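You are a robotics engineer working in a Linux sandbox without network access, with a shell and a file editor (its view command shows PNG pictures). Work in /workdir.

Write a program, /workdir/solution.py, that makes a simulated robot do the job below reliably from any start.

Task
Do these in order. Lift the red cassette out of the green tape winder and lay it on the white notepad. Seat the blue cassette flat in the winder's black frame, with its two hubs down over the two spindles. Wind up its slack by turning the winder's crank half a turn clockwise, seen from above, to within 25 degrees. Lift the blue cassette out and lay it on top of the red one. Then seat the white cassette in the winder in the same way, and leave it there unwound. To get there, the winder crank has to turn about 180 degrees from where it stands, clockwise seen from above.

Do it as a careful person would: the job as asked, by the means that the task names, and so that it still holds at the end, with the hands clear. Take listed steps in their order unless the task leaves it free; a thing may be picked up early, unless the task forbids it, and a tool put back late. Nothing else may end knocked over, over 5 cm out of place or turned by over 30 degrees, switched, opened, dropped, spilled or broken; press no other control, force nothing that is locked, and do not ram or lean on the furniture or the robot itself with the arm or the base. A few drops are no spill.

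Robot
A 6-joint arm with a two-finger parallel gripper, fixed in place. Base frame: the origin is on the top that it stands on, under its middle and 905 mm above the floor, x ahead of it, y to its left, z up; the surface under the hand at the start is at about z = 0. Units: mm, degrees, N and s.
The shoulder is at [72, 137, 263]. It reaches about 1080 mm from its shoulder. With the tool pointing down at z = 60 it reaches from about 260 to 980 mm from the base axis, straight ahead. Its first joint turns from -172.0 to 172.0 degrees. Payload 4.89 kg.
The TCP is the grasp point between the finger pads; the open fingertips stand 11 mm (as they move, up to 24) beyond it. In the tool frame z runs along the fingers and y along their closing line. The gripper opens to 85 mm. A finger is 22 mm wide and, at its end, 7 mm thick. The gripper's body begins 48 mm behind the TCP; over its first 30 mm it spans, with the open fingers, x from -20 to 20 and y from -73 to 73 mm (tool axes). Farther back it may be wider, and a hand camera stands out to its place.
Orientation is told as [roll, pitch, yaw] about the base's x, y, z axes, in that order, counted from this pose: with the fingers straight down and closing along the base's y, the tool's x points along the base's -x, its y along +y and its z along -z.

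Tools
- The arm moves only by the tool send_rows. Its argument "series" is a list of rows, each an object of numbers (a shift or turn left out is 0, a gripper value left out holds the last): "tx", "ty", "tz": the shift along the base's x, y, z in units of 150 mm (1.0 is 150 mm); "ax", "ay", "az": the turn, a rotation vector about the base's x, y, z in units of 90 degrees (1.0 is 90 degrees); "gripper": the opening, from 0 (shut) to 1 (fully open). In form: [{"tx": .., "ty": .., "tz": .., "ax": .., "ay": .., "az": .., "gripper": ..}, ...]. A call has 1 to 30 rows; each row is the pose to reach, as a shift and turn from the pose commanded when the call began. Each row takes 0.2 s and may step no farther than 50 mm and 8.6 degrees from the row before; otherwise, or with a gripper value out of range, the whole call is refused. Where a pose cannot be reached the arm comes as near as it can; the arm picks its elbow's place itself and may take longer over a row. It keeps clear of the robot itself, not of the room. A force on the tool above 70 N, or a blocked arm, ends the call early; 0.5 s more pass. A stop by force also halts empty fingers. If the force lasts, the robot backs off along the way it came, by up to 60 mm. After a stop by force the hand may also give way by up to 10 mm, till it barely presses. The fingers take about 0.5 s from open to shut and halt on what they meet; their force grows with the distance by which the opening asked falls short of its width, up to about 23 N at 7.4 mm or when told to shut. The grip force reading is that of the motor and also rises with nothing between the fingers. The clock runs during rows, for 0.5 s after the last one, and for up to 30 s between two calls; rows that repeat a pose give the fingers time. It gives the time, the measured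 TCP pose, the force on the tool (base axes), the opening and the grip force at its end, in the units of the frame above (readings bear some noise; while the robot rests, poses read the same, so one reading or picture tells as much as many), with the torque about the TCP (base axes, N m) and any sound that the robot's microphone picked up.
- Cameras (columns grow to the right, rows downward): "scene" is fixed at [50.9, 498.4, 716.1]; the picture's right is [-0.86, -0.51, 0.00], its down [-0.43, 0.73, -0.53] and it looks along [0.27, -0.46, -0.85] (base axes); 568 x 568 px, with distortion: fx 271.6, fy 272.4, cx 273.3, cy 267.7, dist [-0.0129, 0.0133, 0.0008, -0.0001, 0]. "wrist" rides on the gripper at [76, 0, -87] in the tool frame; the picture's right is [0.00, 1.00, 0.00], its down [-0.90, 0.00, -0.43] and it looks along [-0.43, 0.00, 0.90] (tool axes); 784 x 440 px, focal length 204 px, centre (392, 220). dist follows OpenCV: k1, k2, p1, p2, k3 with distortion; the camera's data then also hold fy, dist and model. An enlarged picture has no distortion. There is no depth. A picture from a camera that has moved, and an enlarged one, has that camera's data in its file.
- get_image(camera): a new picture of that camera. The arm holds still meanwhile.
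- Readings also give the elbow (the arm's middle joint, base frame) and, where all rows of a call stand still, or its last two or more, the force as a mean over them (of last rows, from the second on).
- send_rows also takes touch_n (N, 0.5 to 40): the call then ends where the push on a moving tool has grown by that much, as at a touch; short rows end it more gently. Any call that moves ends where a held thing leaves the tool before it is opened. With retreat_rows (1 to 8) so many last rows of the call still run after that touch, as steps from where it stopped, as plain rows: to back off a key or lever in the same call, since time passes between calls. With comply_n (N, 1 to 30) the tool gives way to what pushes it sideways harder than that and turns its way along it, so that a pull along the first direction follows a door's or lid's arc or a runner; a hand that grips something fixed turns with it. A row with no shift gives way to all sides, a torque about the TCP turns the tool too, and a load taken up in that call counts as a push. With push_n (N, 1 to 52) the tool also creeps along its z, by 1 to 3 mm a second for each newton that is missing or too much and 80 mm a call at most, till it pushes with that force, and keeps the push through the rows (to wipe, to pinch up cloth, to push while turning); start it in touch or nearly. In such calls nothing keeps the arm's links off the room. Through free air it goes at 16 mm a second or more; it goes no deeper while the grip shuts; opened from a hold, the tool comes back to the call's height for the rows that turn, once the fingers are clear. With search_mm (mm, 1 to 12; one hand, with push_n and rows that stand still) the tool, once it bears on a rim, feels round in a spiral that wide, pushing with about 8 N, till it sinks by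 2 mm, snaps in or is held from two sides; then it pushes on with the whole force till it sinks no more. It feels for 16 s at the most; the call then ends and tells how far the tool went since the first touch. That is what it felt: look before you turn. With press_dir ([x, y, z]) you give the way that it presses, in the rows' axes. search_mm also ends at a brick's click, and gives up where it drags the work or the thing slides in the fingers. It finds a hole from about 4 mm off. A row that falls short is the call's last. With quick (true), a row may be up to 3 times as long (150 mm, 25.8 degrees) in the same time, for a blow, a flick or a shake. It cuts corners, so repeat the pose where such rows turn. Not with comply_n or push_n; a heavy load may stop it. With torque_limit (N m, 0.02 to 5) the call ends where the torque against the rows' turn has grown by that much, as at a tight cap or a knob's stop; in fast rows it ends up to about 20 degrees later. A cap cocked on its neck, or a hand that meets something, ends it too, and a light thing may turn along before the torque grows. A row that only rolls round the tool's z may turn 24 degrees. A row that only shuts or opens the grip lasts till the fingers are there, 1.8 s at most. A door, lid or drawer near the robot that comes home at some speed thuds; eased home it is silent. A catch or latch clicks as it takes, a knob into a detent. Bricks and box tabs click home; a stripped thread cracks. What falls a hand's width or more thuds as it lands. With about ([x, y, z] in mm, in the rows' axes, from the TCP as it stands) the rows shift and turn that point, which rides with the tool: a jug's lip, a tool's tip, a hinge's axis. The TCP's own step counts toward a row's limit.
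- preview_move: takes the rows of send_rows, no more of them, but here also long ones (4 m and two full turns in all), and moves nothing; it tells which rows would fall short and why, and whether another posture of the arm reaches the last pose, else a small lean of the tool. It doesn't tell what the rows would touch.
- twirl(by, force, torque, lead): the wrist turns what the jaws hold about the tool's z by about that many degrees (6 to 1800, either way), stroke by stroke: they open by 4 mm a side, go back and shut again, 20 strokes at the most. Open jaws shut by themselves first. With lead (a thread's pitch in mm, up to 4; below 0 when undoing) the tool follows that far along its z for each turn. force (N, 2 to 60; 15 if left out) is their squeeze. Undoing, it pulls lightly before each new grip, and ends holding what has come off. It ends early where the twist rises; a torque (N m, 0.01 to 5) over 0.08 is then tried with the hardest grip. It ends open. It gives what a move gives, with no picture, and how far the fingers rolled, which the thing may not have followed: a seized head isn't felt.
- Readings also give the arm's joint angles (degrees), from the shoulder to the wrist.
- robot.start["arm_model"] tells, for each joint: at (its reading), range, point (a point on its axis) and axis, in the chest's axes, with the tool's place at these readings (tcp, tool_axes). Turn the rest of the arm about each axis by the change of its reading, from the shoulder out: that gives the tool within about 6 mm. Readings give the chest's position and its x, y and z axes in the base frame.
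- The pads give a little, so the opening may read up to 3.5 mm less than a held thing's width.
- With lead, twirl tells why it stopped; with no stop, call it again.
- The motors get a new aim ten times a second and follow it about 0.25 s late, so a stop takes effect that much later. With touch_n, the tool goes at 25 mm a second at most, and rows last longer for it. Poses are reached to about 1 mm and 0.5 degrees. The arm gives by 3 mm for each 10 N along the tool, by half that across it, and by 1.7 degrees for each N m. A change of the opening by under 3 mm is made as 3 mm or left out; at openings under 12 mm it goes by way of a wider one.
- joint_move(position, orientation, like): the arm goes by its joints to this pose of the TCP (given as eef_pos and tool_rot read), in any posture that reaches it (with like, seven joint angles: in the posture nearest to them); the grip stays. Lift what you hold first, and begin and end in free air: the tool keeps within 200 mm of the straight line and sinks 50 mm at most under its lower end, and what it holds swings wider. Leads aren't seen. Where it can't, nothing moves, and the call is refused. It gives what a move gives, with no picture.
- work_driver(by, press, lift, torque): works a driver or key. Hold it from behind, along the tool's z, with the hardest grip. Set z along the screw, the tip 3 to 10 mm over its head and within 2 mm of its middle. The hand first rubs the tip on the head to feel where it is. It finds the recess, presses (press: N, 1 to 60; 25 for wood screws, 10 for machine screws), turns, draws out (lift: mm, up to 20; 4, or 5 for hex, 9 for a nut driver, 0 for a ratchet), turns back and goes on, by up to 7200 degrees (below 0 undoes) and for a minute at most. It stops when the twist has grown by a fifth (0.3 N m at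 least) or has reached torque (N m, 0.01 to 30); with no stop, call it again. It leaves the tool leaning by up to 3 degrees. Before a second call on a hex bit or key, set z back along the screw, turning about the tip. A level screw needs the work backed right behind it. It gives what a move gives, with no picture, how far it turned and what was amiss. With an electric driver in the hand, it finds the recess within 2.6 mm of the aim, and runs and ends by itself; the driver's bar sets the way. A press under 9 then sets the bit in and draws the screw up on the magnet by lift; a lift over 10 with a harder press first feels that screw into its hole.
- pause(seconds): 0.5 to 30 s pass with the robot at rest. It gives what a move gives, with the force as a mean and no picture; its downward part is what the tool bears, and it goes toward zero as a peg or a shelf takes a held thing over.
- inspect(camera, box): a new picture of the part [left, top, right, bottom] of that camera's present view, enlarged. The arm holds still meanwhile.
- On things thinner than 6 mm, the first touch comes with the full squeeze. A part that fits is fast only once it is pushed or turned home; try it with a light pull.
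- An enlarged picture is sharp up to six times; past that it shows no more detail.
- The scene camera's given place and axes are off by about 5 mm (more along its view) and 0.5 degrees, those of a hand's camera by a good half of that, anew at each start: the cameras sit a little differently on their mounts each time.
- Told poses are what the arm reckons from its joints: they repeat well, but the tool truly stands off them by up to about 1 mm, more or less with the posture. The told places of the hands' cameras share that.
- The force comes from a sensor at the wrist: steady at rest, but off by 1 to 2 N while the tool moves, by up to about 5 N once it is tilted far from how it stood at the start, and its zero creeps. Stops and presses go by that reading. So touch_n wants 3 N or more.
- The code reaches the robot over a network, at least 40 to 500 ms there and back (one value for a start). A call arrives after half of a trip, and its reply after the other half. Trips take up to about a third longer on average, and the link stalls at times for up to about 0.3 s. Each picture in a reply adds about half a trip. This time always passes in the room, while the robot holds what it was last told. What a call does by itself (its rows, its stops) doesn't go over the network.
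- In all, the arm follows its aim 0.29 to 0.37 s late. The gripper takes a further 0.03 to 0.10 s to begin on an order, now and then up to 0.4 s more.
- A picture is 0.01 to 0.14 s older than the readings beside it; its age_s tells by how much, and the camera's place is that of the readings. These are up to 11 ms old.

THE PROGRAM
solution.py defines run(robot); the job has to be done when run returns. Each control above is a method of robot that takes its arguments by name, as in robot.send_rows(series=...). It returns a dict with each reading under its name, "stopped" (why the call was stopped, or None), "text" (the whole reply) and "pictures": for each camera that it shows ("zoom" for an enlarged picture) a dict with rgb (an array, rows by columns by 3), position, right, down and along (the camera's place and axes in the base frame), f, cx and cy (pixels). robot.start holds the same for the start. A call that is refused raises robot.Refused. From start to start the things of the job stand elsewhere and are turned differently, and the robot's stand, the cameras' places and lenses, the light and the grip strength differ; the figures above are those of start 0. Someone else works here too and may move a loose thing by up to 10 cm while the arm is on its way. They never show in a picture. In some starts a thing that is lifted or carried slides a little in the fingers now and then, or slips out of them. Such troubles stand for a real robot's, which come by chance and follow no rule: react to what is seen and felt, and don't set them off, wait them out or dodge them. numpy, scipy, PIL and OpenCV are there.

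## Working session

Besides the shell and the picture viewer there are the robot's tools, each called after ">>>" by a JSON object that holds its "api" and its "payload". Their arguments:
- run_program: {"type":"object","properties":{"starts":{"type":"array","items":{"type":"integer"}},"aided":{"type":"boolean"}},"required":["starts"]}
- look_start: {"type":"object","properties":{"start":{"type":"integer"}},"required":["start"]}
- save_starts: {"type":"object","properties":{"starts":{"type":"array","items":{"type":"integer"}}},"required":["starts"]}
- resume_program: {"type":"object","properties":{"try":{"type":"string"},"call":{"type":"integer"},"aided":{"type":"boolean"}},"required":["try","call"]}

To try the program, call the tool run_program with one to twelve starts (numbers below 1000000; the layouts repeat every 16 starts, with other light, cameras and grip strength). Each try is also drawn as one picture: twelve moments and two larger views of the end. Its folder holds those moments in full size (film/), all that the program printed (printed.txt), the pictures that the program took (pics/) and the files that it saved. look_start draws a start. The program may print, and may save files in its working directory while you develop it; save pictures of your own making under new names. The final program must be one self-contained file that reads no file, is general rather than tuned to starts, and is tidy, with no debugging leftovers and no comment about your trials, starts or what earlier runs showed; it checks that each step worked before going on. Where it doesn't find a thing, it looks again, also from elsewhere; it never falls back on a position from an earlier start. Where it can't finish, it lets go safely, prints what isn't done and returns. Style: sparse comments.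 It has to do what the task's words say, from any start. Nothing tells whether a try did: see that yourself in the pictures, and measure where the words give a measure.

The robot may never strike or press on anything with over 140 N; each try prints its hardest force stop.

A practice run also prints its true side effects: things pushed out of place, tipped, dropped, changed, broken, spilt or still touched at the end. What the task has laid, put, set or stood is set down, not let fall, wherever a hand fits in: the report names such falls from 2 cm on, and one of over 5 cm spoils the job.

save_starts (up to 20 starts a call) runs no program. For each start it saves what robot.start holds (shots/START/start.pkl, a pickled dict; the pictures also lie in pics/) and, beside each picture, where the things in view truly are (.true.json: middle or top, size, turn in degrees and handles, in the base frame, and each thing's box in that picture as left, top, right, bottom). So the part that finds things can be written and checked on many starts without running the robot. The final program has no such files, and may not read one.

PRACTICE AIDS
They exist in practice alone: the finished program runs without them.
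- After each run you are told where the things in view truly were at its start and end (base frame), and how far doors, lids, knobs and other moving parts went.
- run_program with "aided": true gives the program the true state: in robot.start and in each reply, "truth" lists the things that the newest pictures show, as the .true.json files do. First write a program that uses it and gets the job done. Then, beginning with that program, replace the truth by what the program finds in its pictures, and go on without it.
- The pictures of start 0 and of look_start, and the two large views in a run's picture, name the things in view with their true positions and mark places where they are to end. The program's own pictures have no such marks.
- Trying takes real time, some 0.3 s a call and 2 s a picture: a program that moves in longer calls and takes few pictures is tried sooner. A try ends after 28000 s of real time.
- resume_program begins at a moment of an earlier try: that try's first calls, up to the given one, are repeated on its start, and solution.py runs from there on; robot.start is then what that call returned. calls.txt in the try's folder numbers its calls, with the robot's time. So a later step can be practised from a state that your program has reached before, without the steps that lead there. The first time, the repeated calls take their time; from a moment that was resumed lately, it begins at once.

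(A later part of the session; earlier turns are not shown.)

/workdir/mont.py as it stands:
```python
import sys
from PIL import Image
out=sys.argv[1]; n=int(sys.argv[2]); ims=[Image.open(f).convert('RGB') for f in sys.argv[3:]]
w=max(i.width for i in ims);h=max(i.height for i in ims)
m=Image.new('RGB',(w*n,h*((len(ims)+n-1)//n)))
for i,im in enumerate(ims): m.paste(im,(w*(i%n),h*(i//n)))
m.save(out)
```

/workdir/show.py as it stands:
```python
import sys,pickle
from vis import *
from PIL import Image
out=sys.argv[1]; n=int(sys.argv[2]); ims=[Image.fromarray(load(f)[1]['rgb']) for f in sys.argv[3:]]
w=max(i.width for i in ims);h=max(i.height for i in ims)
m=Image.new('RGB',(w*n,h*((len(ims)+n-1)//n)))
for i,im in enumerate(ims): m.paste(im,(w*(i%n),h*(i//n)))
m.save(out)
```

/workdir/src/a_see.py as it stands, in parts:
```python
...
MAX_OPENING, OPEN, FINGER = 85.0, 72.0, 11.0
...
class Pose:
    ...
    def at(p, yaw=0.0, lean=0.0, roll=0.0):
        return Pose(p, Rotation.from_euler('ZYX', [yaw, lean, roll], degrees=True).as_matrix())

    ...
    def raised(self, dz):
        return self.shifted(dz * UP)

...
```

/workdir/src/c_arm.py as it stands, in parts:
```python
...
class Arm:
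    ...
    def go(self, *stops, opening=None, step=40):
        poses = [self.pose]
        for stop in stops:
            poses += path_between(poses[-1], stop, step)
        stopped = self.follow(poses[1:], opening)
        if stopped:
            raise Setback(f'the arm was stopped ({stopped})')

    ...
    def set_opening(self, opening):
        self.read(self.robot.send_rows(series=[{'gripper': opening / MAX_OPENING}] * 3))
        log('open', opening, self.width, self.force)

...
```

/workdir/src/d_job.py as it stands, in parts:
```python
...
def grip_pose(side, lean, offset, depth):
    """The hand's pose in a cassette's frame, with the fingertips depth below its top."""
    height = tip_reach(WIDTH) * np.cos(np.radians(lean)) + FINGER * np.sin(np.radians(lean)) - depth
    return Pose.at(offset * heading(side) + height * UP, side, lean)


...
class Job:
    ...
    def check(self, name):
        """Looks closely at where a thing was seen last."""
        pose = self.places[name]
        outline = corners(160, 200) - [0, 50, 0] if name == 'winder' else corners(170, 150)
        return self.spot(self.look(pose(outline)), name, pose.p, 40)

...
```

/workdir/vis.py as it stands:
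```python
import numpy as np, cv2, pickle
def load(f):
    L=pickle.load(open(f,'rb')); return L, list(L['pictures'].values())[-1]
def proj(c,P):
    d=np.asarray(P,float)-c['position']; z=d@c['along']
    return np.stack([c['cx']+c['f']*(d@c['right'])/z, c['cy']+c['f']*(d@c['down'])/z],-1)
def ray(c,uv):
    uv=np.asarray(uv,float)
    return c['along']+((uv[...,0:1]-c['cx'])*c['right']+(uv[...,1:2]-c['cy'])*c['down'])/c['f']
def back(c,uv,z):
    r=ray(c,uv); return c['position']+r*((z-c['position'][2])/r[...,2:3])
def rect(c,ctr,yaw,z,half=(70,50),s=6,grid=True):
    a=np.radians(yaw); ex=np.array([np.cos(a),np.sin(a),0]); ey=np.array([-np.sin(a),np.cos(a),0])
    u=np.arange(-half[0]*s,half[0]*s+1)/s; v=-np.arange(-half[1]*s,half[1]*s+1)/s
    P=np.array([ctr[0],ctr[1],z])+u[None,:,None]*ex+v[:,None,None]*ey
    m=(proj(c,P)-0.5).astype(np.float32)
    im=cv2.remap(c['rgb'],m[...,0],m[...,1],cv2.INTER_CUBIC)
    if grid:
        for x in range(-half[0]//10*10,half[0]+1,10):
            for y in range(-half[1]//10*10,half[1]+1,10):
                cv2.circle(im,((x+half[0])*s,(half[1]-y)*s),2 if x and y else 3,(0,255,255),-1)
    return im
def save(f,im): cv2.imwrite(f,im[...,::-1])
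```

>>> {"api": "run_program", "payload": {"starts": [0,6,10], "aided": true}}

```text
start 0: the program ran to its end; ended at 255 s after 120 calls; force stops 0; side effects: none; picture: runs/011_start0/film.png
truly, at the start (base frame, mm): cassette middle [520.0, -200.0, 45.0], turned 180.0 degrees; notepad middle [335.0, 51.0, 8.0], turned -21.0 degrees; cassette middle [555.0, 32.0, 5.0], turned 39.0 degrees; winder tape well top [520.0, -200.0, 40.0], turned 180.0 degrees; winder crank middle [515.0, -110.0, 47.0], turned to 0.0 degrees (shut 0.0, open 360.0); cassette middle [748.0, 73.0, 5.0], turned 109.0 degrees; tape winder middle [520.0, -150.0, 24.0], turned 180.0 degrees
truly, at the end (base frame, mm): cassette middle [335.0, 51.0, 21.0], turned 159.0 degrees; notepad middle [335.0, 51.0, 8.0], turned -21.0 degrees; cassette middle [336.0, 51.0, 30.0], turned 159.0 degrees; winder tape well top [520.0, -205.0, 40.0], turned 180.0 degrees; winder crank middle [525.0, -115.0, 47.0], turned to 178.9 degrees (shut 0.0, open 360.0); cassette middle [521.0, -205.0, 45.0], turned 180.0 degrees; tape winder middle [520.0, -155.0, 24.0], turned 180.0 degrees; mixer mute switch middle [535.0, -391.0, 146.0], turned to -0.0 degrees (shut 0.0, open 48.0); mixer phones knob middle [538.0, -430.0, 182.0], turned to 67.5 degrees (shut 0.0, open 270.0); mixer echo knob middle [502.0, -430.0, 182.0], turned to 0.0 degrees (shut 0.0, open 270.0); mixer bass knob middle [574.0, -430.0, 182.0], turned to 135.0 degrees (shut 0.0, open 270.0); mixer power switch middle [385.0, -380.0, 134.0], turned to -0.0 degrees (shut 0.0, open 48.0); mixer treble knob middle [466.0, -430.0, 182.0], turned to 135.0 degrees (shut 0.0, open 270.0); furry microphone cover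 middle [580.0, -349.0, 21.0]; mixer looper knob middle [610.0, -430.0, 182.0], turned to 0.0 degrees (shut 0.0, open 270.0); mixer mic knob middle [646.0, -430.0, 182.0], turned to 0.0 degrees (shut 0.0, open 270.0)
truly, parts that move: winder crank turns from 0 (shut) to 360 (open) degrees: 0 at the start, -1.6 to 178.9 on the way, 178.9 at the end; mixer mute switch turns from 0 (shut) to 48 (open) degrees: -0 at the start, -0 to -0 on the way, -0 at the end; mixer echo knob turns from 0 (shut) to 270 (open) degrees: 0 at the start, 0 to 0 on the way, 0 at the end; mixer phones knob turns from 0 (shut) to 270 (open) degrees: 67.5 at the start, 67.5 to 67.5 on the way, 67.5 at the end; mixer treble knob turns from 0 (shut) to 270 (open) degrees: 135 at the start, 135 to 135 on the way, 135 at the end; mixer bass knob turns from 0 (shut) to 270 (open) degrees: 135 at the start, 135 to 135 on the way, 135 at the end; mixer looper knob turns from 0 (shut) to 270 (open) degrees: 0 at the start, 0 to 0 on the way, 0 at the end; mixer master knob turns from 0 (shut) to 270 (open) degrees: 0 at the start, 0 to 0 on the way, 0 at the end
blue cassette: the fingers did not close on it
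All steps are done.

start 6: the program ran to its end; ended at 442 s after 307 calls; force stops 0; side effects: none; picture: runs/011_start6/film.png
truly, at the start (base frame, mm): cassette middle [520.0, -200.0, 45.0], turned 180.0 degrees; notepad middle [208.0, 9.0, 8.0], turned -18.0 degrees; cassette middle [479.0, 27.0, 5.0], turned 117.0 degrees; winder tape well top [520.0, -200.0, 40.0], turned 180.0 degrees; winder crank middle [515.0, -110.0, 47.0], turned to 0.0 degrees (shut 0.0, open 360.0); cassette middle [720.0, 34.0, 5.0], turned -74.0 degrees; tape winder middle [520.0, -150.0, 24.0], turned 180.0 degrees; mixer power switch middle [385.0, -380.0, 134.0], turned to -0.0 degrees (shut 0.0, open 48.0); mixer mute switch middle [535.0, -391.0, 146.0], turned to -0.0 degrees (shut 0.0, open 48.0); mixer treble knob middle [466.0, -430.0, 182.0], turned to 135.0 degrees (shut 0.0, open 270.0); mixer echo knob middle [502.0, -430.0, 182.0], turned to 0.0 degrees (shut 0.0, open 270.0); mixer master knob middle [395.0, -427.0, 179.0], turned to 0.0 degrees (shut 0.0, open 270.0); mixer phones knob middle [538.0, -430.0, 182.0], turned to 67.5 degrees (shut 0.0, open 270.0); mixer bass knob middle [574.0, -430.0, 182.0], turned to 135.0 degrees (shut 0.0, open 270.0); mixer looper knob middle [610.0, -430.0, 182.0], turned to 0.0 degrees (shut 0.0, open 270.0); computer keyboard middle [215.0, -200.0, 13.0], turned 180.0 degrees
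truly, at the end (base frame, mm): cassette middle [520.0, -200.0, 45.0], turned 180.0 degrees; notepad middle [208.0, 9.0, 8.0], turned -18.0 degrees; cassette middle [479.0, 27.0, 5.0], turned 117.0 degrees; winder tape well top [520.0, -200.0, 40.0], turned -180.0 degrees; winder crank middle [515.0, -110.0, 47.0], turned to 0.0 degrees (shut 0.0, open 360.0); cassette middle [720.0, 34.0, 5.0], turned -74.0 degrees; tape winder middle [520.0, -150.0, 24.0], turned -180.0 degrees; mixer mute switch middle [535.0, -391.0, 146.0], turned to -0.0 degrees (shut 0.0, open 48.0); mixer phones knob middle [538.0, -430.0, 182.0], turned to 67.5 degrees (shut 0.0, open 270.0); mixer bass knob middle [574.0, -430.0, 182.0], turned to 135.0 degrees (shut 0.0, open 270.0); mixer echo knob middle [502.0, -430.0, 182.0], turned to 0.0 degrees (shut 0.0, open 270.0); furry microphone cover middle [580.0, -349.0, 21.0]; mixer looper knob middle [610.0, -430.0, 182.0], turned to 0.0 degrees (shut 0.0, open 270.0); mixer treble knob middle [466.0, -430.0, 182.0], turned to 135.0 degrees (shut 0.0, open 270.0); mixer power switch middle [385.0, -380.0, 134.0], turned to -0.0 degrees (shut 0.0, open 48.0); mixer mic knob middle [646.0, -430.0, 182.0], turned to 0.0 degrees (shut 0.0, open 270.0)
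truly, parts that move: winder crank turns from 0 (shut) to 360 (open) degrees: 0 at the start, 0 to 0 on the way, 0 at the end; mixer power switch turns from 0 (shut) to 48 (open) degrees: -0 at the start, -0 to -0 on the way, -0 at the end; mixer mute switch turns from 0 (shut) to 48 (open) degrees: -0 at the start, -0 to -0 on the way, -0 at the end; mixer treble knob turns from 0 (shut) to 270 (open) degrees: 135 at the start, 135 to 135 on the way, 135 at the end; mixer echo knob turns from 0 (shut) to 270 (open) degrees: 0 at the start, 0 to 0 on the way, 0 at the end; mixer master knob turns from 0 (shut) to 270 (open) degrees: 0 at the start, 0 to 0 on the way, 0 at the end; mixer phones knob turns from 0 (shut) to 270 (open) degrees: 67.5 at the start, 67.5 to 67.5 on the way, 67.5 at the end; mixer bass knob turns from 0 (shut) to 270 (open) degrees: 135 at the start, 135 to 135 on the way, 135 at the end
red cassette: the notepad does not stay in one place
red cassette: the notepad does not stay in one place
red cassette: the notepad does not stay in one place
red cassette: the notepad does not stay in one place
red cassette: the notepad does not stay in one place
red cassette: the notepad does not stay in one place
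red cassette: the notepad does not stay in one place
red cassette: the notepad does not stay in one place
Stopped, red cassette: too many setbacks. Not done: lay the red cassette on the notepad; seat the blue cassette; wind the blue cassette; lay the blue cassette on the red one; seat the white cassette.

start 10: the program ran to its end; ended at 288 s after 135 calls; force stops 0; side effects: none; picture: runs/011_start10/film.png
truly, at the start (base frame, mm): cassette middle [226.0, -509.0, 45.0], turned 135.0 degrees; notepad middle [216.0, -243.0, 8.0], turned -58.0 degrees; cassette middle [427.0, -280.0, 5.0], turned -108.0 degrees; winder tape well top [226.0, -509.0, 40.0], turned 135.0 degrees; winder crank middle [287.0, -442.0, 47.0], turned to 0.0 degrees (shut 0.0, open 360.0); cassette middle [384.0, -544.0, 5.0], turned 32.0 degrees; tape winder middle [262.0, -474.0, 24.0], turned 135.0 degrees
truly, at the end (base frame, mm): cassette middle [215.0, -243.0, 21.0], turned -58.0 degrees; notepad middle [216.0, -242.0, 8.0], turned -58.0 degrees; cassette middle [216.0, -243.0, 30.0], turned 122.0 degrees; winder tape well top [226.0, -509.0, 40.0], turned 135.0 degrees; winder crank middle [293.0, -448.0, 47.0], turned to 179.8 degrees (shut 0.0, open 360.0); cassette middle [226.0, -509.0, 45.0], turned 135.0 degrees; tape winder middle [262.0, -473.0, 24.0], turned 135.0 degrees; mixer mute switch middle [102.0, -654.0, 146.0], turned to -0.0 degrees (shut 0.0, open 48.0); mixer echo knob middle [51.0, -659.0, 182.0], turned to 0.0 degrees (shut 0.0, open 270.0); mixer phones knob middle [77.0, -684.0, 182.0], turned to 67.5 degrees (shut 0.0, open 270.0); mixer power switch middle [3.0, -541.0, 134.0], turned to -0.0 degrees (shut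 0.0, open 48.0); mixer treble knob middle [26.0, -633.0, 182.0], turned to 135.0 degrees (shut 0.0, open 270.0); mixer bass knob middle [102.0, -710.0, 182.0], turned to 135.0 degrees (shut 0.0, open 270.0); furry microphone cover middle [163.0, -657.0, 21.0]; mixer looper knob middle [128.0, -735.0, 182.0], turned to 0.0 degrees (shut 0.0, open 270.0); mixer master knob middle [-23.0, -581.0, 179.0], turned to 0.0 degrees (shut 0.0, open 270.0)
truly, parts that move: winder crank turns from 0 (shut) to 360 (open) degrees: 0 at the start, -0.2 to 179.8 on the way, 179.8 at the end; mixer mute switch turns from 0 (shut) to 48 (open) degrees: -0 at the start, -0 to -0 on the way, -0 at the end; mixer power switch turns from 0 (shut) to 48 (open) degrees: -0 at the start, -0 to -0 on the way, -0 at the end; mixer echo knob turns from 0 (shut) to 270 (open) degrees: 0 at the start, 0 to 0 on the way, 0 at the end; mixer phones knob turns from 0 (shut) to 270 (open) degrees: 67.5 at the start, 67.5 to 67.5 on the way, 67.5 at the end; mixer treble knob turns from 0 (shut) to 270 (open) degrees: 135 at the start, 135 to 135 on the way, 135 at the end; mixer bass knob turns from 0 (shut) to 270 (open) degrees: 135 at the start, 135 to 135 on the way, 135 at the end; mixer looper knob turns from 0 (shut) to 270 (open) degrees: 0 at the start, 0 to 0 on the way, 0 at the end
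red cassette: it slipped out of the fingers
All steps are done.
```

```bash
cd /workdir && f(){ sed -e 's/stopped in row \([0-9]*\): the force on the tool changed by as much as was asked[^0-9]*/TOUCH\1 /' $1; }; f runs/011_start0/log.txt | awk '/lies blue/{c++} c>=1' | head -36; echo; f runs/011_start6/log.txt | awk '/calibrated/{c++} c>=1' | head -26; echo;  f runs/011_start10/log.txt | awk '/calibrated/{c++} c>=1' | head -30
```

```text
lies blue [0.5 0.8 0.0][-0.5 0.0 0.0]
rows 5 [474.8 -110.0 139.1][-179.8 0.0 -0.1] [0.0 -0.9 -0.1] 40.00  124.10
winder s0.96 v1.00 [519.2 -200.3 40.2][180.0 -0.0 0.4] [0.3 0.1 0.8][-0.0 -0.0 0.4]
knob 1.00
rows 2 [474.9 -110.2 139.1][-179.8 0.0 -0.1] [0.1 -0.8 0.0] 40.00  126.00
winder s0.95 v1.00 [519.2 -200.3 40.2][180.0 -0.1 0.4] [0.3 0.1 0.8][-0.0 -0.1 0.4]
knob 1.00
rows 30 [489.5 -111.0 119.8][-16.3 0.1 0.1] [0.0 -0.3 0.2] 40.00  133.60
rows 8 [491.2 -110.6 117.8][1.2 0.1 0.0] [-0.6 -0.4 0.5] 40.00  136.20
rows 2 [491.3 -110.6 117.8][0.8 -0.3 0.1] [-0.4 -0.7 0.1] 40.00  137.60
rows 9 [491.6 -110.5 81.0][0.8 0.1 -0.1] [-0.7 -0.1 0.6] 40.00  140.40
open 0 13.20 [-1.6 0.6 0.5]
rows 30 [540.8 -91.6 81.0][-139.7 -0.4 -0.3] [-4.6 3.5 1.2] 13.20  149.20
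rows 9 [547.3 -109.5 81.2][-178.9 0.1 0.1] [-2.4 3.4 0.1] 13.20  152.00
open 40 40.00 [0.0 0.1 0.0]
rows 5 [548.8 -111.2 116.3][-178.9 0.1 0.1] [-0.4 -0.3 0.6] 40.00  156.30
rows 4 [473.9 -110.3 140.0][179.6 0.2 0.3] [0.9 -0.2 0.3] 40.00  158.10
winder s0.95 v1.00 [519.4 -200.3 40.2][179.8 -0.1 0.4] [0.1 0.1 0.8][-0.2 -0.1 0.4]
knob 180.00
rows 29 [514.5 -191.9 119.5][-18.1 4.4 -0.1] [-0.2 0.3 -0.7] 71.90  165.50
rows 8 [519.2 -200.5 117.5][-0.5 5.0 0.1] [-0.2 -0.2 0.9] 71.90  168.10
spot blue 0.59 s1.00 v1.00 [519.2 -201.0 49.1][179.4 0.2 0.1]
rows 2 [518.9 -201.4 117.2][-0.5 5.0 0.1] [-0.1 0.2 0.6] 71.90  170.20
rows 12 [519.0 -201.6 63.9][-0.5 5.0 0.1] [-0.1 -0.3 0.6] 71.90  173.60
open 0 49.30 [-1.6 16.9 18.5]
open 58.30 58.30 [0.5 -0.3 -0.2]
rows 4 [519.0 -200.9 88.3][-0.9 4.9 -0.1] [0.4 -0.3 -0.3] 58.30  180.80
rows 4 [519.3 -200.8 117.6][-0.9 4.9 -0.1] [0.0 0.1 -0.2] 72.40  182.60
spot blue 0.63 s1.00 v1.00 [521.0 -203.8 49.3][179.7 0.2 0.3]
rows 2 [521.0 -203.9 117.5][-0.2 5.2 0.3] [0.3 -0.1 0.0] 72.40  184.70
rows 12 [520.9 -203.9 63.7][-0.2 4.9 -0.1] [-0.2 -0.3 0.6] 72.40  188.10
open 0 62.70 [-1.4 -0.4 4.1]
rows 5 [521.0 -203.9 78.0][-0.2 5.4 -0.2] [-0.7 -0.8 -1.0] 62.70  191.90
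held s1.00 v0.94 [520.8 -204.5 62.7][179.7 -0.2 0.0] [1.2 -0.5 -15.3][179.9 5.2 -0.2]
rows 15 [347.4 -55.0 113.7][-21.4 4.6 -0.2] [0.1 -0.2 -0.2] 62.70  196.50
held s1.00 v0.94 [347.2 -55.6 98.2][158.6 0.6 -0.0] [1.2 -0.6 -15.4][179.9 5.2 -0.2]

calibrated [-3.7 0.4 -6.1 520.4 -199.9] 49.99 -179.90 [-0.0 -0.1 0.1 -0.1 0.1 0.1 0.1 -0.0 -0.2]
rows 9 [540.7 -199.2 118.4][0.0 30.3 -0.2] [0.3 -0.6 1.5] 72.00  64.40
spot red 0.64 s0.98 v1.00 [520.7 -199.6 49.7][-179.8 0.1 2.1]
rows 2 [540.8 -200.5 118.2][0.1 29.8 -0.1] [0.6 -0.3 1.8] 72.00  66.10
rows 12 [539.8 -199.2 66.6][0.1 29.8 -0.1] [0.2 -0.4 1.7] 72.00  69.40
open 0 62.70 [-0.1 0.1 5.1]
rows 5 [540.0 -200.1 80.9][0.5 29.8 0.1] [0.9 -0.7 1.0] 62.70  73.00
held s0.99 v1.00 [520.5 -199.8 63.6][-179.4 0.3 0.7] [-8.3 0.5 -24.7][-179.8 30.1 0.9]
rows 20 [269.1 -92.2 116.6][-7.9 30.5 0.7] [0.7 -0.8 1.3] 62.70  78.10
held s0.99 v1.00 [249.6 -89.3 99.3][171.9 -0.3 -0.0] [-8.2 -0.1 -24.9][-179.9 30.2 0.6]
spot notepad 0.47 s0.53 v1.00 [186.7 78.3 15.8][0.2 -0.1 -0.1]
no notepad
no notepad
rows 9 [292.3 16.4 230.1][3.0 15.1 0.3] [0.4 -0.3 0.8] 62.70  82.00
spot notepad 0.39 s0.63 v0.76 [187.2 76.8 16.2][90.3 -0.1 0.0]
spot notepad 0.38 s0.68 v0.75 [199.6 89.5 16.0][0.3 0.0 -0.0]
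no notepad
rows 11 [365.1 -151.5 230.3][-22.2 14.8 -0.1] [0.0 0.4 0.5] 62.70  85.70
spot notepad 0.50 s1.00 v1.00 [208.4 8.2 14.7][162.1 -0.0 -0.0]
rows 9 [265.4 -95.5 134.2][-7.8 30.2 0.5] [1.0 -1.0 1.5] 62.70  88.90
held s0.99 v1.00 [246.0 -92.5 116.7][172.1 -0.0 0.2] [-8.2 0.2 -25.0][-179.8 30.2 0.7]
spot notepad 0.48 s0.54 v1.00 [190.9 78.9 16.3][0.2 -0.1 0.1]
no notepad
no notepad
rows 9 [289.5 10.3 229.9][2.0 15.1 0.1] [-0.3 -0.1 0.3] 62.70  92.90
spot notepad 0.38 s0.65 v0.77 [187.4 76.6 16.1][90.2 -0.0 -0.0]

calibrated [-0.0 -0.5 1.2 226.2 -509.0] 50.07 134.91 [-0.1 0.1 0.0 0.2 0.0 0.1 -0.1 -0.1 -0.1]
rows 4 [226.4 -509.1 118.5][-44.8 5.3 -0.3] [-0.2 -1.0 -0.8] 72.80  50.40
spot red 0.57 s0.98 v1.00 [226.2 -508.9 50.2][134.9 0.0 1.3]
rows 2 [226.1 -509.2 118.6][-45.3 4.7 0.2] [-0.1 -0.6 -0.6] 72.80  52.50
rows 12 [226.0 -509.2 64.3][-44.8 5.2 0.2] [0.2 -0.5 -0.3] 72.80  55.90
open 0 62.80 [1.3 0.9 3.5]
rows 5 [226.0 -508.6 78.3][-45.3 5.1 0.1] [-0.1 -1.0 -0.9] 62.80  59.70
held s0.97 v0.94 [225.9 -508.5 62.7][134.3 -0.0 0.9] [1.3 0.0 -15.5][179.6 5.1 1.0]
rows 13 [161.9 -334.2 115.1][-57.7 5.1 0.9] [0.4 -0.7 -1.2] 62.80  63.70
held s1.00 v0.94 [161.9 -334.2 99.5][121.9 0.0 0.2] [1.3 -0.2 -15.5][179.6 5.1 1.1]
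spot notepad 0.44 s1.00 v0.84 [216.0 -242.4 16.2][121.9 0.0 -0.0]
rows 8 [215.4 -242.7 114.9][-57.7 5.1 1.2] [0.1 -1.0 -0.8] 62.80  67.30
rows 14 [216.4 -242.2 55.0][-57.7 5.1 1.2] [0.2 -0.5 -1.0] 62.80  71.20
held s1.00 v0.94 [216.5 -241.8 39.4][121.9 -0.1 -0.1] [1.1 0.0 -15.5][179.7 5.0 1.1]
rows 2 [215.4 -242.7 52.9][-57.7 5.1 1.2] [0.2 0.0 -1.4] 62.80  73.00
rows 9 [215.7 -244.9 48.4][-57.8 4.7 1.2] [-5.6 -0.8 28.5] 39.60 TOUCH8 75.50
open 48.60 49.20 [1.7 0.8 14.2]
rows 7 [216.7 -243.1 93.9][-57.7 5.0 0.9] [0.4 -0.7 -1.3] 48.40  79.50
spot red 0.52 s0.72 v0.86 [272.1 -205.7 21.8][122.1 -0.8 19.9]
no red
rows 7 [234.6 -234.2 230.4][-44.7 -0.3 0.0] [0.5 -1.5 -0.9] 48.40  84.90
spot red 0.65 s0.72 v1.00 [271.2 -205.8 26.7][121.8 -0.9 20.3]
rows 6 [274.7 -204.2 118.4][-58.3 1.0 -20.3] [-0.7 -1.9 0.3] 72.40  89.60
spot red 0.74 s1.00 v1.00 [272.2 -205.8 22.0][121.8 -0.0 22.0]
rows 2 [276.6 -203.5 118.0][-58.3 0.3 -21.9] [-0.3 -1.1 -0.1] 72.40  91.70
rows 18 [276.0 -203.0 34.0][-57.8 -0.3 -21.8] [1.5 -1.9 -0.1] 72.40  96.20
open 0 62.80 [0.2 -1.6 -0.2]
rows 5 [276.1 -203.4 48.4][-58.3 0.2 -22.3] [0.1 -0.7 -1.5] 62.80  99.90
held s1.00 v0.94 [271.6 -206.1 35.7][121.3 -0.3 23.0] [-0.0 -0.0 -13.7][179.7 -0.3 0.7]
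rows 30 [271.2 -160.9 123.2][160.4 -0.1 -4.4] [0.4 -0.7 -0.4] 62.80  107.50
```

```bash
cd /workdir && grep -n -E "17[0-9]\.[0-9]" runs/011_start0/calls.txt | cut -c1-200; head -3 runs/011_start0/calls.txt | cut -c1-200; grep -B3 -A1 "open 0" runs/011_start0/log.txt runs/011_start10/log.txt -h | grep -v -E "^--|spot" | cut -c1-90 | awk '/open 0/{print p; print} {p=$0}'; grep -E "7[2-9]\.[0-9]" runs/011_start10/calls.txt | cut -c1-120
```

```text
77:77 170.2 s send_rows
78:78 173.6 s send_rows
79:79 175.6 s send_rows
80:80 179.0 s send_rows
1 0.2 s get_image
2 3.9 s send_rows
3 4.2 s get_image
rows 12 [519.5 -200.6 63.0][0.1 4.7 0.2] [-0.1 0.0 0.5] 71.50  52.90
open 0 62.70 [-0.8 -1.0 4.0]
rows 20 [554.1 31.4 21.8][39.6 0.1 0.2] [0.1 -0.9 0.3] 71.90  90.40
open 0 62.70 [-0.1 0.0 -0.3]
rows 9 [491.6 -110.5 81.0][0.8 0.1 -0.1] [-0.7 -0.1 0.6] 40.00  140.40
open 0 13.20 [-1.6 0.6 0.5]
rows 12 [519.0 -201.6 63.9][-0.5 5.0 0.1] [-0.1 -0.3 0.6] 71.90  173.60
open 0 49.30 [-1.6 16.9 18.5]
rows 12 [520.9 -203.9 63.7][-0.2 4.9 -0.1] [-0.2 -0.3 0.6] 72.40  188.10
open 0 62.70 [-1.4 -0.4 4.1]
rows 21 [748.4 72.5 22.0][-71.1 -0.3 -0.0] [0.0 -0.7 0.8] 71.90  226.30
open 0 62.70 [0.2 -0.6 0.5]
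rows 12 [226.0 -509.2 64.3][-44.8 5.2 0.2] [0.2 -0.5 -0.3] 72.80  55.90
open 0 62.80 [1.3 0.9 3.5]
rows 18 [276.0 -203.0 34.0][-57.8 -0.3 -21.8] [1.5 -1.9 -0.1] 72.40  96.20
open 0 62.80 [0.2 -1.6 -0.2]
rows 21 [426.8 -279.8 22.5][72.2 -0.1 0.1] [-0.1 -1.0 -0.4] 71.60  152.30
open 0 63.20 [-0.5 -0.7 3.6]
rows 9 [270.0 -425.7 82.1][-45.5 -0.2 0.5] [1.0 -0.8 -0.1] 40.00  188.90
open 0 13.20 [0.1 0.2 0.3]
rows 12 [226.4 -507.9 63.7][-45.2 0.1 -0.4] [0.9 0.4 -0.6] 72.00  221.70
open 0 62.80 [-0.1 0.8 4.3]
rows 21 [384.5 -543.8 22.7][-147.7 -0.1 -0.1] [0.9 -0.7 -0.5] 71.60  260.20
open 0 62.80 [0.8 -1.2 -0.3]
34 73.0 s send_rows
35 75.5 s send_rows
36 77.2 s send_rows
37 79.5 s send_rows
38 79.9 s get_image
77 172.8 s send_rows
78 173.1 s inspect
79 175.0 s send_rows
80 177.8 s send_rows
81 178.2 s inspect
126 273.1 s send_rows
127 275.8 s send_rows
128 276.1 s inspect
129 277.7 s send_rows
```

```bash
cd /workdir && cat > solution.py <<'E'
import pickle
def run(robot):
    print(robot.start['eef_pos'],robot.start['tool_rot'])
    for i,w in enumerate((68,65,62,59,56,50,0)):
        L=robot.send_rows(series=[{'gripper':w/85}]*3)
        print(w,L['eef_pos'],L['force'],L['torque'],L['width'],L['finger_force'])
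        if w in(68,62,56,0): pickle.dump(robot.inspect(camera='wrist',box=[272,170,512,310]),open('g%d.pkl'%w,'wb'))
E
```

```text
(no output)
```

>>> {"api": "resume_program", "payload": {"try": "011_start0", "call": 78}}

```text
start 0: the program ran to its end; ended at 187 s after 11 calls; force stops 0; side effects: drawer cassette is still touched; picture: runs/012_start0/film.png
truly, at the start (base frame, mm): cassette middle [520.0, -200.0, 45.0], turned 180.0 degrees; notepad middle [335.0, 51.0, 8.0], turned -21.0 degrees; cassette middle [555.0, 32.0, 5.0], turned 39.0 degrees; winder tape well top [520.0, -200.0, 40.0], turned 180.0 degrees; winder crank middle [515.0, -110.0, 47.0], turned to 0.0 degrees (shut 0.0, open 360.0); cassette middle [748.0, 73.0, 5.0], turned 109.0 degrees; tape winder middle [520.0, -150.0, 24.0], turned 180.0 degrees
truly, at the end (base frame, mm): cassette middle [335.0, 51.0, 21.0], turned 159.0 degrees; notepad middle [335.0, 51.0, 8.0], turned -21.0 degrees; cassette middle [521.0, -204.0, 46.0], turned 180.0 degrees; winder tape well top [520.0, -202.0, 40.0], turned 180.0 degrees; winder crank middle [525.0, -112.0, 47.0], turned to 178.9 degrees (shut 0.0, open 360.0); cassette middle [748.0, 73.0, 5.0], turned 109.0 degrees; tape winder middle [520.0, -152.0, 24.0], turned 180.0 degrees; furry microphone cover middle [580.0, -349.0, 21.0]; desk mixer middle [585.0, -470.0, 130.0], turned -180.0 degrees; wooden block middle [400.0, -470.0, 34.0], turned 180.0 degrees; computer keyboard middle [215.0, -200.0, 13.0], turned 180.0 degrees; portable drive middle [665.0, -470.0, 7.0], turned -175.0 degrees; wooden block middle [765.0, -470.0, 34.0], turned 180.0 degrees; mixer laptop knob middle [790.0, -430.0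, 182.0], turned to 0.0 degrees (shut 0.0, open 270.0); desk lantern middle [897.0, -200.0, 167.0], turned 172.0 degrees; card reader middle [180.0, -380.0, 20.0], turned -180.0 degrees
truly, parts that move: winder crank turns from 0 (shut) to 360 (open) degrees: 0 at the start, -1.6 to 178.9 on the way, 178.9 at the end; mixer mute switch turns from 0 (shut) to 48 (open) degrees: -0 at the start, -0 to -0 on the way, -0 at the end; mixer echo knob turns from 0 (shut) to 270 (open) degrees: 0 at the start, 0 to 0 on the way, 0 at the end; mixer phones knob turns from 0 (shut) to 270 (open) degrees: 67.5 at the start, 67.5 to 67.5 on the way, 67.5 at the end; mixer treble knob turns from 0 (shut) to 270 (open) degrees: 135 at the start, 135 to 135 on the way, 135 at the end; mixer bass knob turns from 0 (shut) to 270 (open) degrees: 135 at the start, 135 to 135 on the way, 135 at the end; mixer looper knob turns from 0 (shut) to 270 (open) degrees: 0 at the start, 0 to 0 on the way, 0 at the end; mixer master knob turns from 0 (shut) to 270 (open) degrees: 0 at the start, 0 to 0 on the way, 0 at the end
[519.2, -201.6, 63.9] [0.1, 5.0, -0.5]
68 [519.1, -201.6, 64.0] [0.0, -0.2, 0.2] [0.01, 0.0, -0.01] 68.0 0.1
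65 [519.2, -201.6, 64.1] [0.2, 0.0, 0.5] [-0.06, 0.02, -0.01] 65.1 0.2
62 [519.1, -201.6, 64.9] [0.0, 0.0, 2.7] [-0.12, 0.07, 0.0] 63.1 1.9
59 [519.0, -201.2, 65.4] [0.2, -1.0, 3.6] [-0.18, 0.0, 0.0] 63.1 16.4
56 [519.2, -201.2, 65.4] [0.4, -0.6, 3.6] [-0.21, 0.0, -0.01] 63.1 15.9
50 [520.0, -197.9, 70.0] [-2.4, 11.7, 16.7] [-0.15, -0.08, -0.04] 53.7 18.2
0 [520.5, -196.9, 70.7] [-1.9, 16.3, 19.8] [-0.2, -0.08, -0.06] 48.8 23.1
```

```bash
cd /workdir && python3 show.py tmp/a.png 2 runs/012_start0/g{68,62,56,0}.pkl
```

```text
(no output)
```

View /workdir/tmp/a.png

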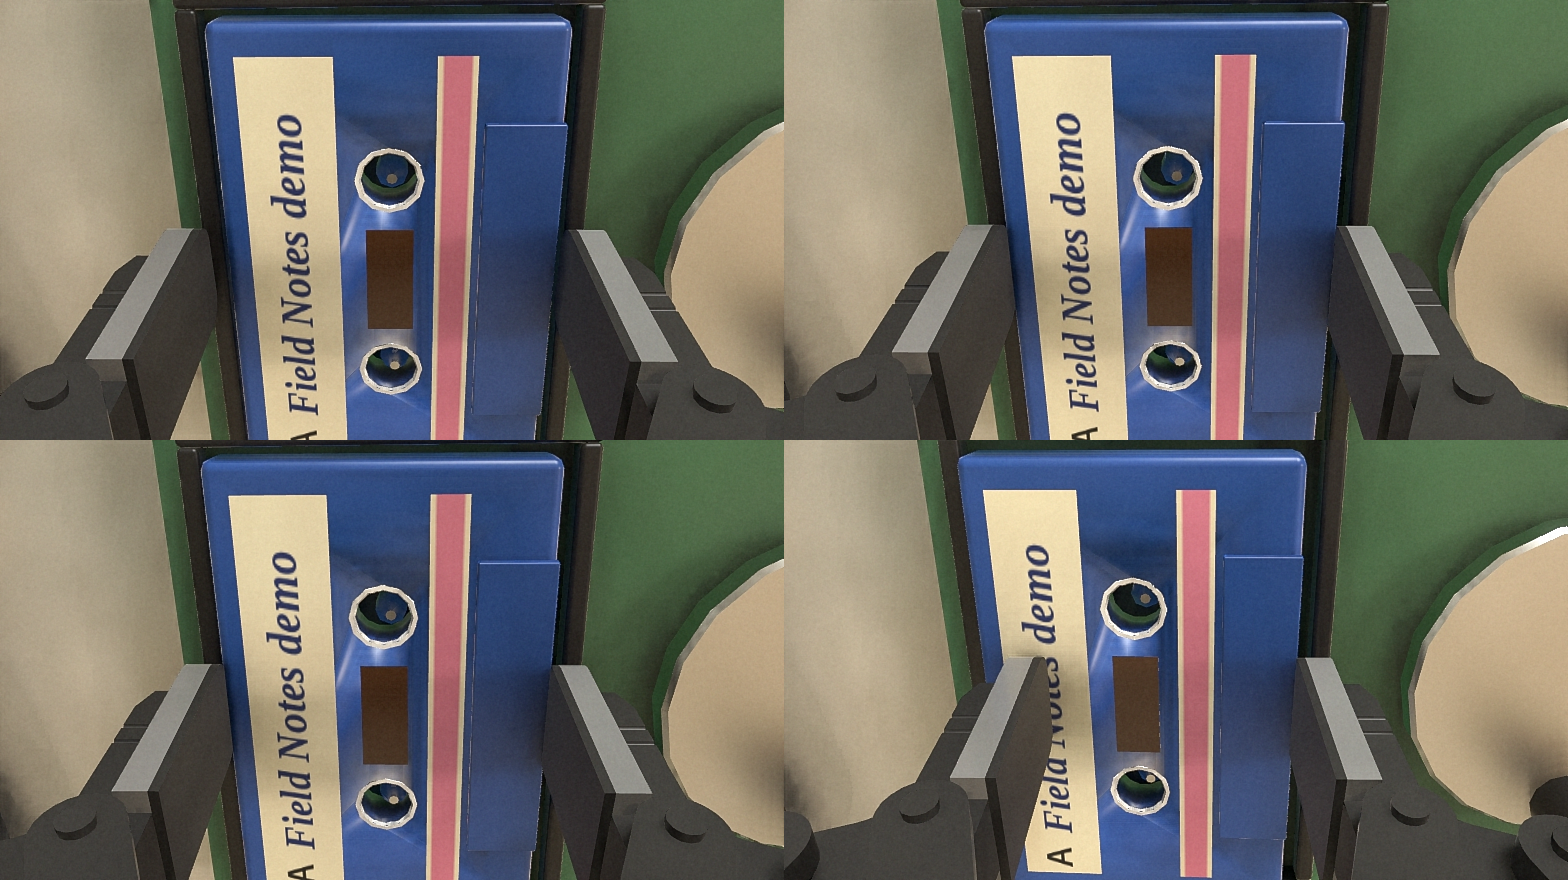

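```bash
cd /workdir && cat > exp.sh <<'E'
cd /workdir; cat src/*.py | sed 's/^def run(robot)/def run_all(robot)/' > solution.py; cat $1 >> solution.py
E
cat > e1.py <<'E'

def run(robot):
    robot.start['pictures']=robot.get_image(camera='wrist')['pictures']
    j=Job(robot); a=j.arm; a.mount=np.array([1.0,2.3,0.1]); j.desk=-0.8
    j.places.update(winder=Pose.at([519.4,-200.2,39.2],180),blue=Pose.at([519.4,-200.2,49.2],180))
    for squeeze in (0,58.5):
      for lean in (0,5,10,20,30):
        a.go(a.pose.raised(40)); a.go((j.places['blue']*grip_pose(180,lean,0,4.5)).raised(50),opening=OPEN); j.check('blue')
        line='squeeze %s lean %d:'%(squeeze,lean)
        for depth in (4.5,3.5,3,2.5,2,1.5,1):
            a.go(j.places['blue']*grip_pose(180,lean,0,depth),step=15); z=a.pose.p[2]
            a.set_opening(squeeze); line+=' %.1f:%.0f/%.0f'%(depth,a.width,a.force[2]); w=a.width
            a.set_opening(OPEN)
            if w<61: break
        print(line)
E
sh exp.sh e1.py
```

```text
(no output)
```

>>> {"api": "resume_program", "payload": {"try": "011_start0", "call": 78}}

```text
start 0: the program ran to its end; ended at 540 s after 208 calls; force stops 1, the hardest at 70 N; side effects: none; picture: runs/013_start0/film.png
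truly, at the start (base frame, mm): cassette middle [520.0, -200.0, 45.0], turned 180.0 degrees; notepad middle [335.0, 51.0, 8.0], turned -21.0 degrees; cassette middle [555.0, 32.0, 5.0], turned 39.0 degrees; winder tape well top [520.0, -200.0, 40.0], turned 180.0 degrees; winder crank middle [515.0, -110.0, 47.0], turned to 0.0 degrees (shut 0.0, open 360.0); cassette middle [748.0, 73.0, 5.0], turned 109.0 degrees; tape winder middle [520.0, -150.0, 24.0], turned 180.0 degrees
truly, at the end (base frame, mm): cassette middle [335.0, 51.0, 21.0], turned 159.0 degrees; notepad middle [335.0, 51.0, 8.0], turned -21.0 degrees; cassette middle [518.0, -203.0, 45.0], turned 180.0 degrees; winder tape well top [520.0, -205.0, 40.0], turned 180.0 degrees; winder crank middle [525.0, -115.0, 47.0], turned to 178.9 degrees (shut 0.0, open 360.0); cassette middle [748.0, 73.0, 5.0], turned 109.0 degrees; tape winder middle [520.0, -155.0, 24.0], turned 180.0 degrees; furry microphone cover middle [580.0, -349.0, 21.0]; red patch lead middle [694.0, -341.0, 2.0]; desk mixer middle [585.0, -470.0, 130.0], turned -180.0 degrees; wooden block middle [400.0, -470.0, 34.0], turned 180.0 degrees; portable drive middle [665.0, -470.0, 7.0], turned -175.0 degrees; computer keyboard middle [215.0, -200.0, 13.0], turned 180.0 degrees; card reader middle [180.0, -380.0, 20.0], turned -180.0 degrees; desk lantern middle [897.0, -200.0, 167.0], turned 172.0 degrees
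truly, parts that move: winder crank turns from 0 (shut) to 360 (open) degrees: 0 at the start, 0 to 178.9 on the way, 178.9 at the end; mixer echo knob turns from 0 (shut) to 270 (open) degrees: 0 at the start, 0 to 0 on the way, 0 at the end; mixer phones knob turns from 0 (shut) to 270 (open) degrees: 67.5 at the start, 67.5 to 67.5 on the way, 67.5 at the end; mixer laptop knob turns from 0 (shut) to 270 (open) degrees: 0 at the start, 0 to 0 on the way, 0 at the end
squeeze 0 lean 0: 4.5:63/3 3.5:63/0 3.0:63/-0 2.5:0/20
squeeze 0 lean 5: 4.5:63/6 3.5:63/6 3.0:63/6 2.5:63/4 2.0:0/18
squeeze 0 lean 10: 4.5:63/3 3.5:63/3 3.0:63/0 2.5:63/3 2.0:63/0 1.5:62/-0 1.0:62/5
squeeze 0 lean 20: 4.5:63/3 3.5:63/2 3.0:63/-1 2.5:63/-1 2.0:63/-1 1.5:62/-1 1.0:32/5
squeeze 0 lean 30: 4.5:63/5 3.5:63/4 3.0:63/3 2.5:63/-0 2.0:63/-1 1.5:63/0 1.0:0/7
squeeze 58.5 lean 0: 4.5:63/5 3.5:63/0 3.0:59/2
squeeze 58.5 lean 5: 4.5:63/6 3.5:63/7 3.0:63/6 2.5:63/4 2.0:60/8
squeeze 58.5 lean 10: 4.5:63/3 3.5:63/1 3.0:63/1 2.5:63/0 2.0:63/0 1.5:63/0 1.0:62/0
squeeze 58.5 lean 20: 4.5:63/3 3.5:63/0 3.0:63/-1 2.5:63/1 2.0:63/-0 1.5:62/-1 1.0:62/-1
squeeze 58.5 lean 30: 4.5:63/2 3.5:63/-1 3.0:63/-0 2.5:63/0 2.0:63/3 1.5:63/-1 1.0:58/0
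```

```bash
cd /workdir && ls runs/011_start6/pics/*.png | sed -n 8,22p | tr '\n' ' '; set -- $(ls runs/011_start6/pics/*.png | sed -n 13,20p); python3 mont.py tmp/a.png 2 $1 $2 $3 $4 $5 $6
```

```text
runs/011_start6/pics/013_wrist.png runs/011_start6/pics/014_wrist.png runs/011_start6/pics/015_wrist.png runs/011_start6/pics/018_wrist.png runs/011_start6/pics/021_wrist.png runs/011_start6/pics/024_wrist.png runs/011_start6/pics/026_zoom.png runs/011_start6/pics/030_zoom.png runs/011_start6/pics/033_zoom.png runs/011_start6/pics/036_zoom.png runs/011_start6/pics/042_zoom.png runs/011_start6/pics/048_zoom.png runs/011_start6/pics/051_zoom.png runs/011_start6/pics/052_zoom.png runs/011_start6/pics/053_wrist.png 
```

View /workdir/tmp/a.png

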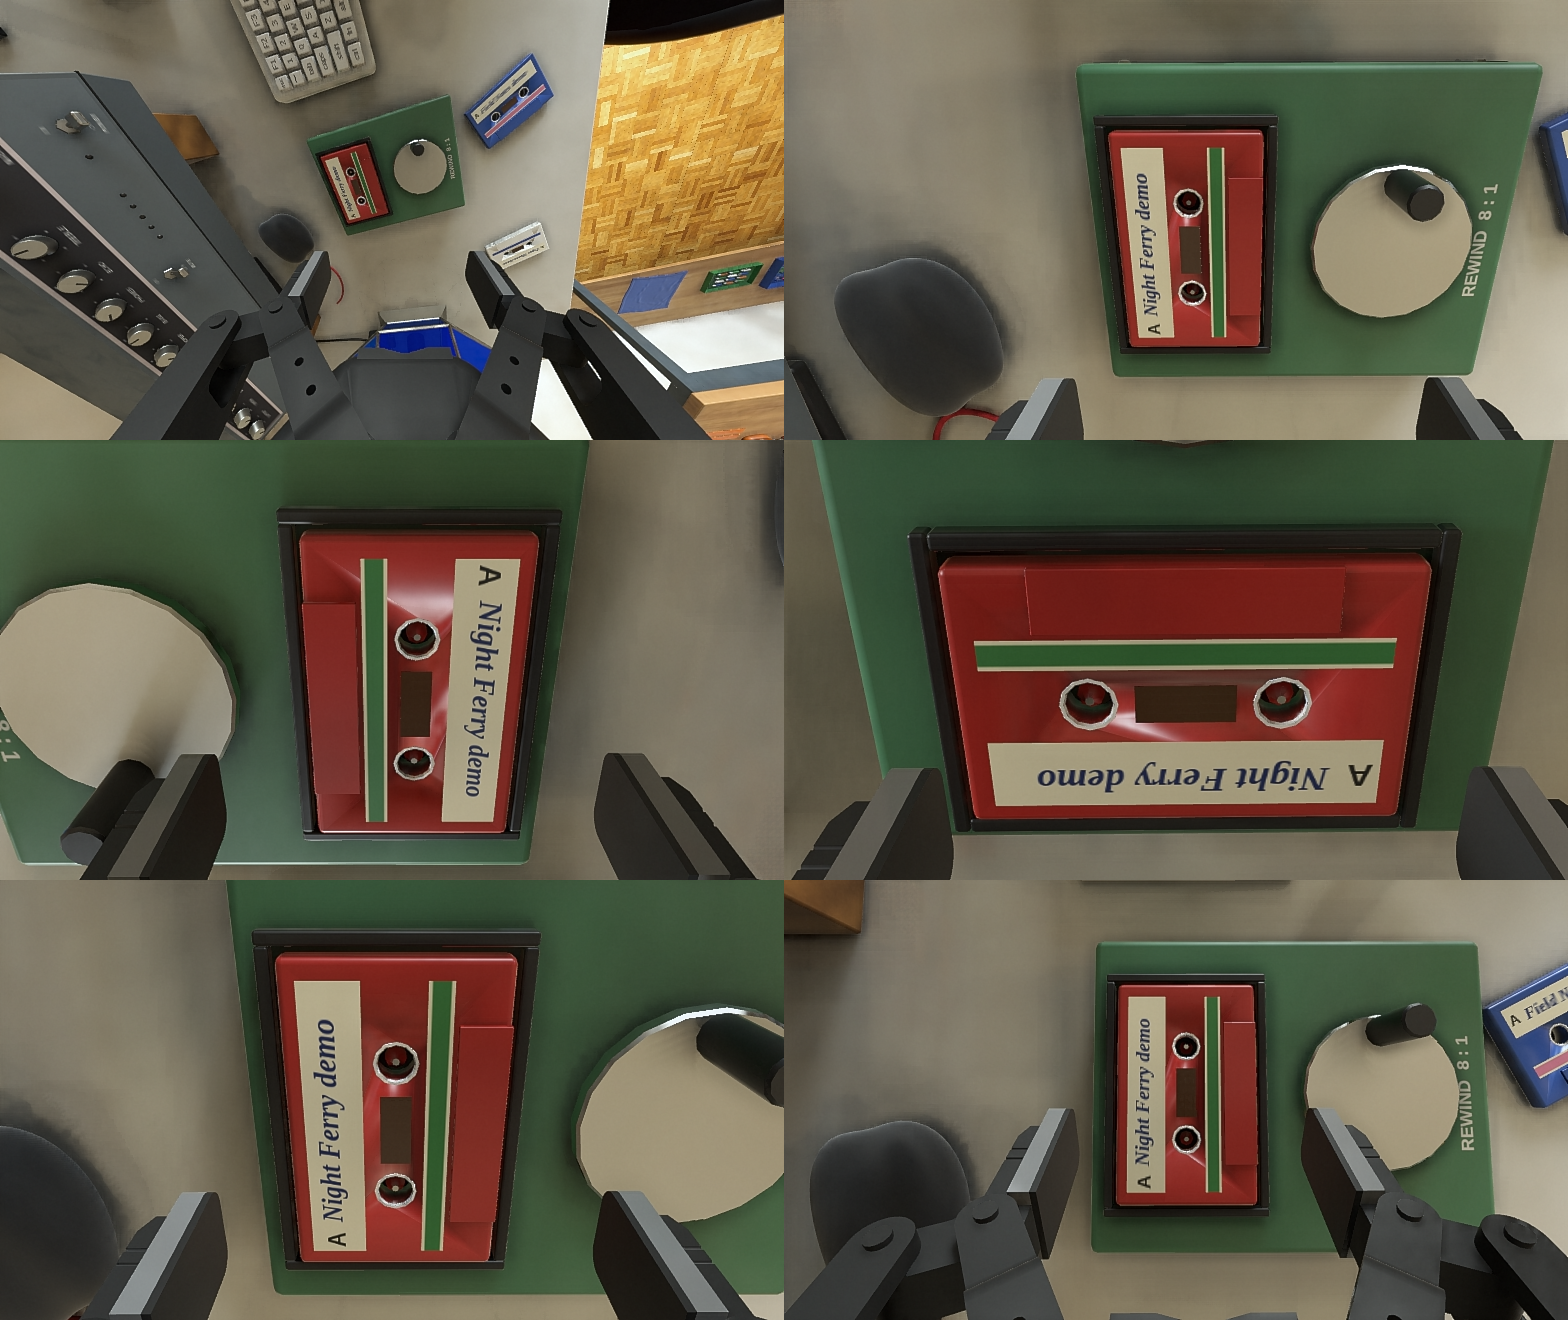

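```bash
cd /workdir && python3 mont.py tmp/a.png 2 runs/011_start6/pics/{052_zoom,053_wrist}.png; head -24 runs/011_start6/log.txt | cut -c1-100
```

```text
rows 4 [523.2 -56.7 335.4][0.1 0.0 0.0] [0.2 0.1 0.3] 85.10  2.80
no notepad
rows 7 [534.2 -149.8 230.4][-15.9 0.2 0.2] [-0.5 0.5 0.6] 85.10  5.60
spot notepad 0.37 s0.72 v0.65 [350.5 -198.8 16.1][90.1 0.0 -0.0]
no notepad
rows 9 [654.8 3.2 230.1][0.6 -0.3 -0.2] [0.1 -0.1 0.1] 85.10  8.90
no notepad
rows 7 [594.4 135.6 230.1][12.7 0.0 0.1] [0.0 0.1 0.2] 85.10  11.70
no notepad
rows 10 [403.4 4.3 229.8][0.6 14.9 0.0] [0.5 -0.2 1.1] 85.10  15.20
spot notepad 0.51 s1.00 v1.00 [210.1 11.8 10.7][162.1 0.5 -0.4]
spot blue 0.82 s0.73 v1.00 [479.4 30.0 6.0][117.3 0.0 4.2]
no white
rows 2 [403.5 4.4 229.8][0.6 14.9 -0.1] [0.3 0.1 0.8] 85.10  22.00
no white
rows 7 [367.9 -147.3 230.6][-21.7 15.2 -0.1] [0.0 0.2 0.7] 85.10  27.10
no white
rows 8 [534.4 -150.0 229.8][-15.7 0.2 0.3] [-0.3 0.1 0.0] 85.10  32.20
spot white 0.58 s0.85 v0.90 [725.6 38.0 1.5][-72.8 0.9 0.5]
rows 5 [523.2 -176.3 170.1][-0.1 0.0 -0.1] [0.1 0.6 0.6] 85.10  36.60
spot red 0.69 s0.94 v1.00 [523.0 -196.4 44.5][-179.9 0.2 1.1]
rows 29 [522.6 -194.6 108.8][-162.2 -0.1 -0.3] [0.0 0.4 0.2] 85.10  43.70
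rows 8 [523.5 -196.6 102.9][-179.6 -0.1 0.1] [-0.1 0.5 0.4] 85.10  46.20
rows 19 [523.3 -196.1 102.8][-90.1 -0.2 0.3] [0.3 0.6 0.7] 85.10  51.20
```

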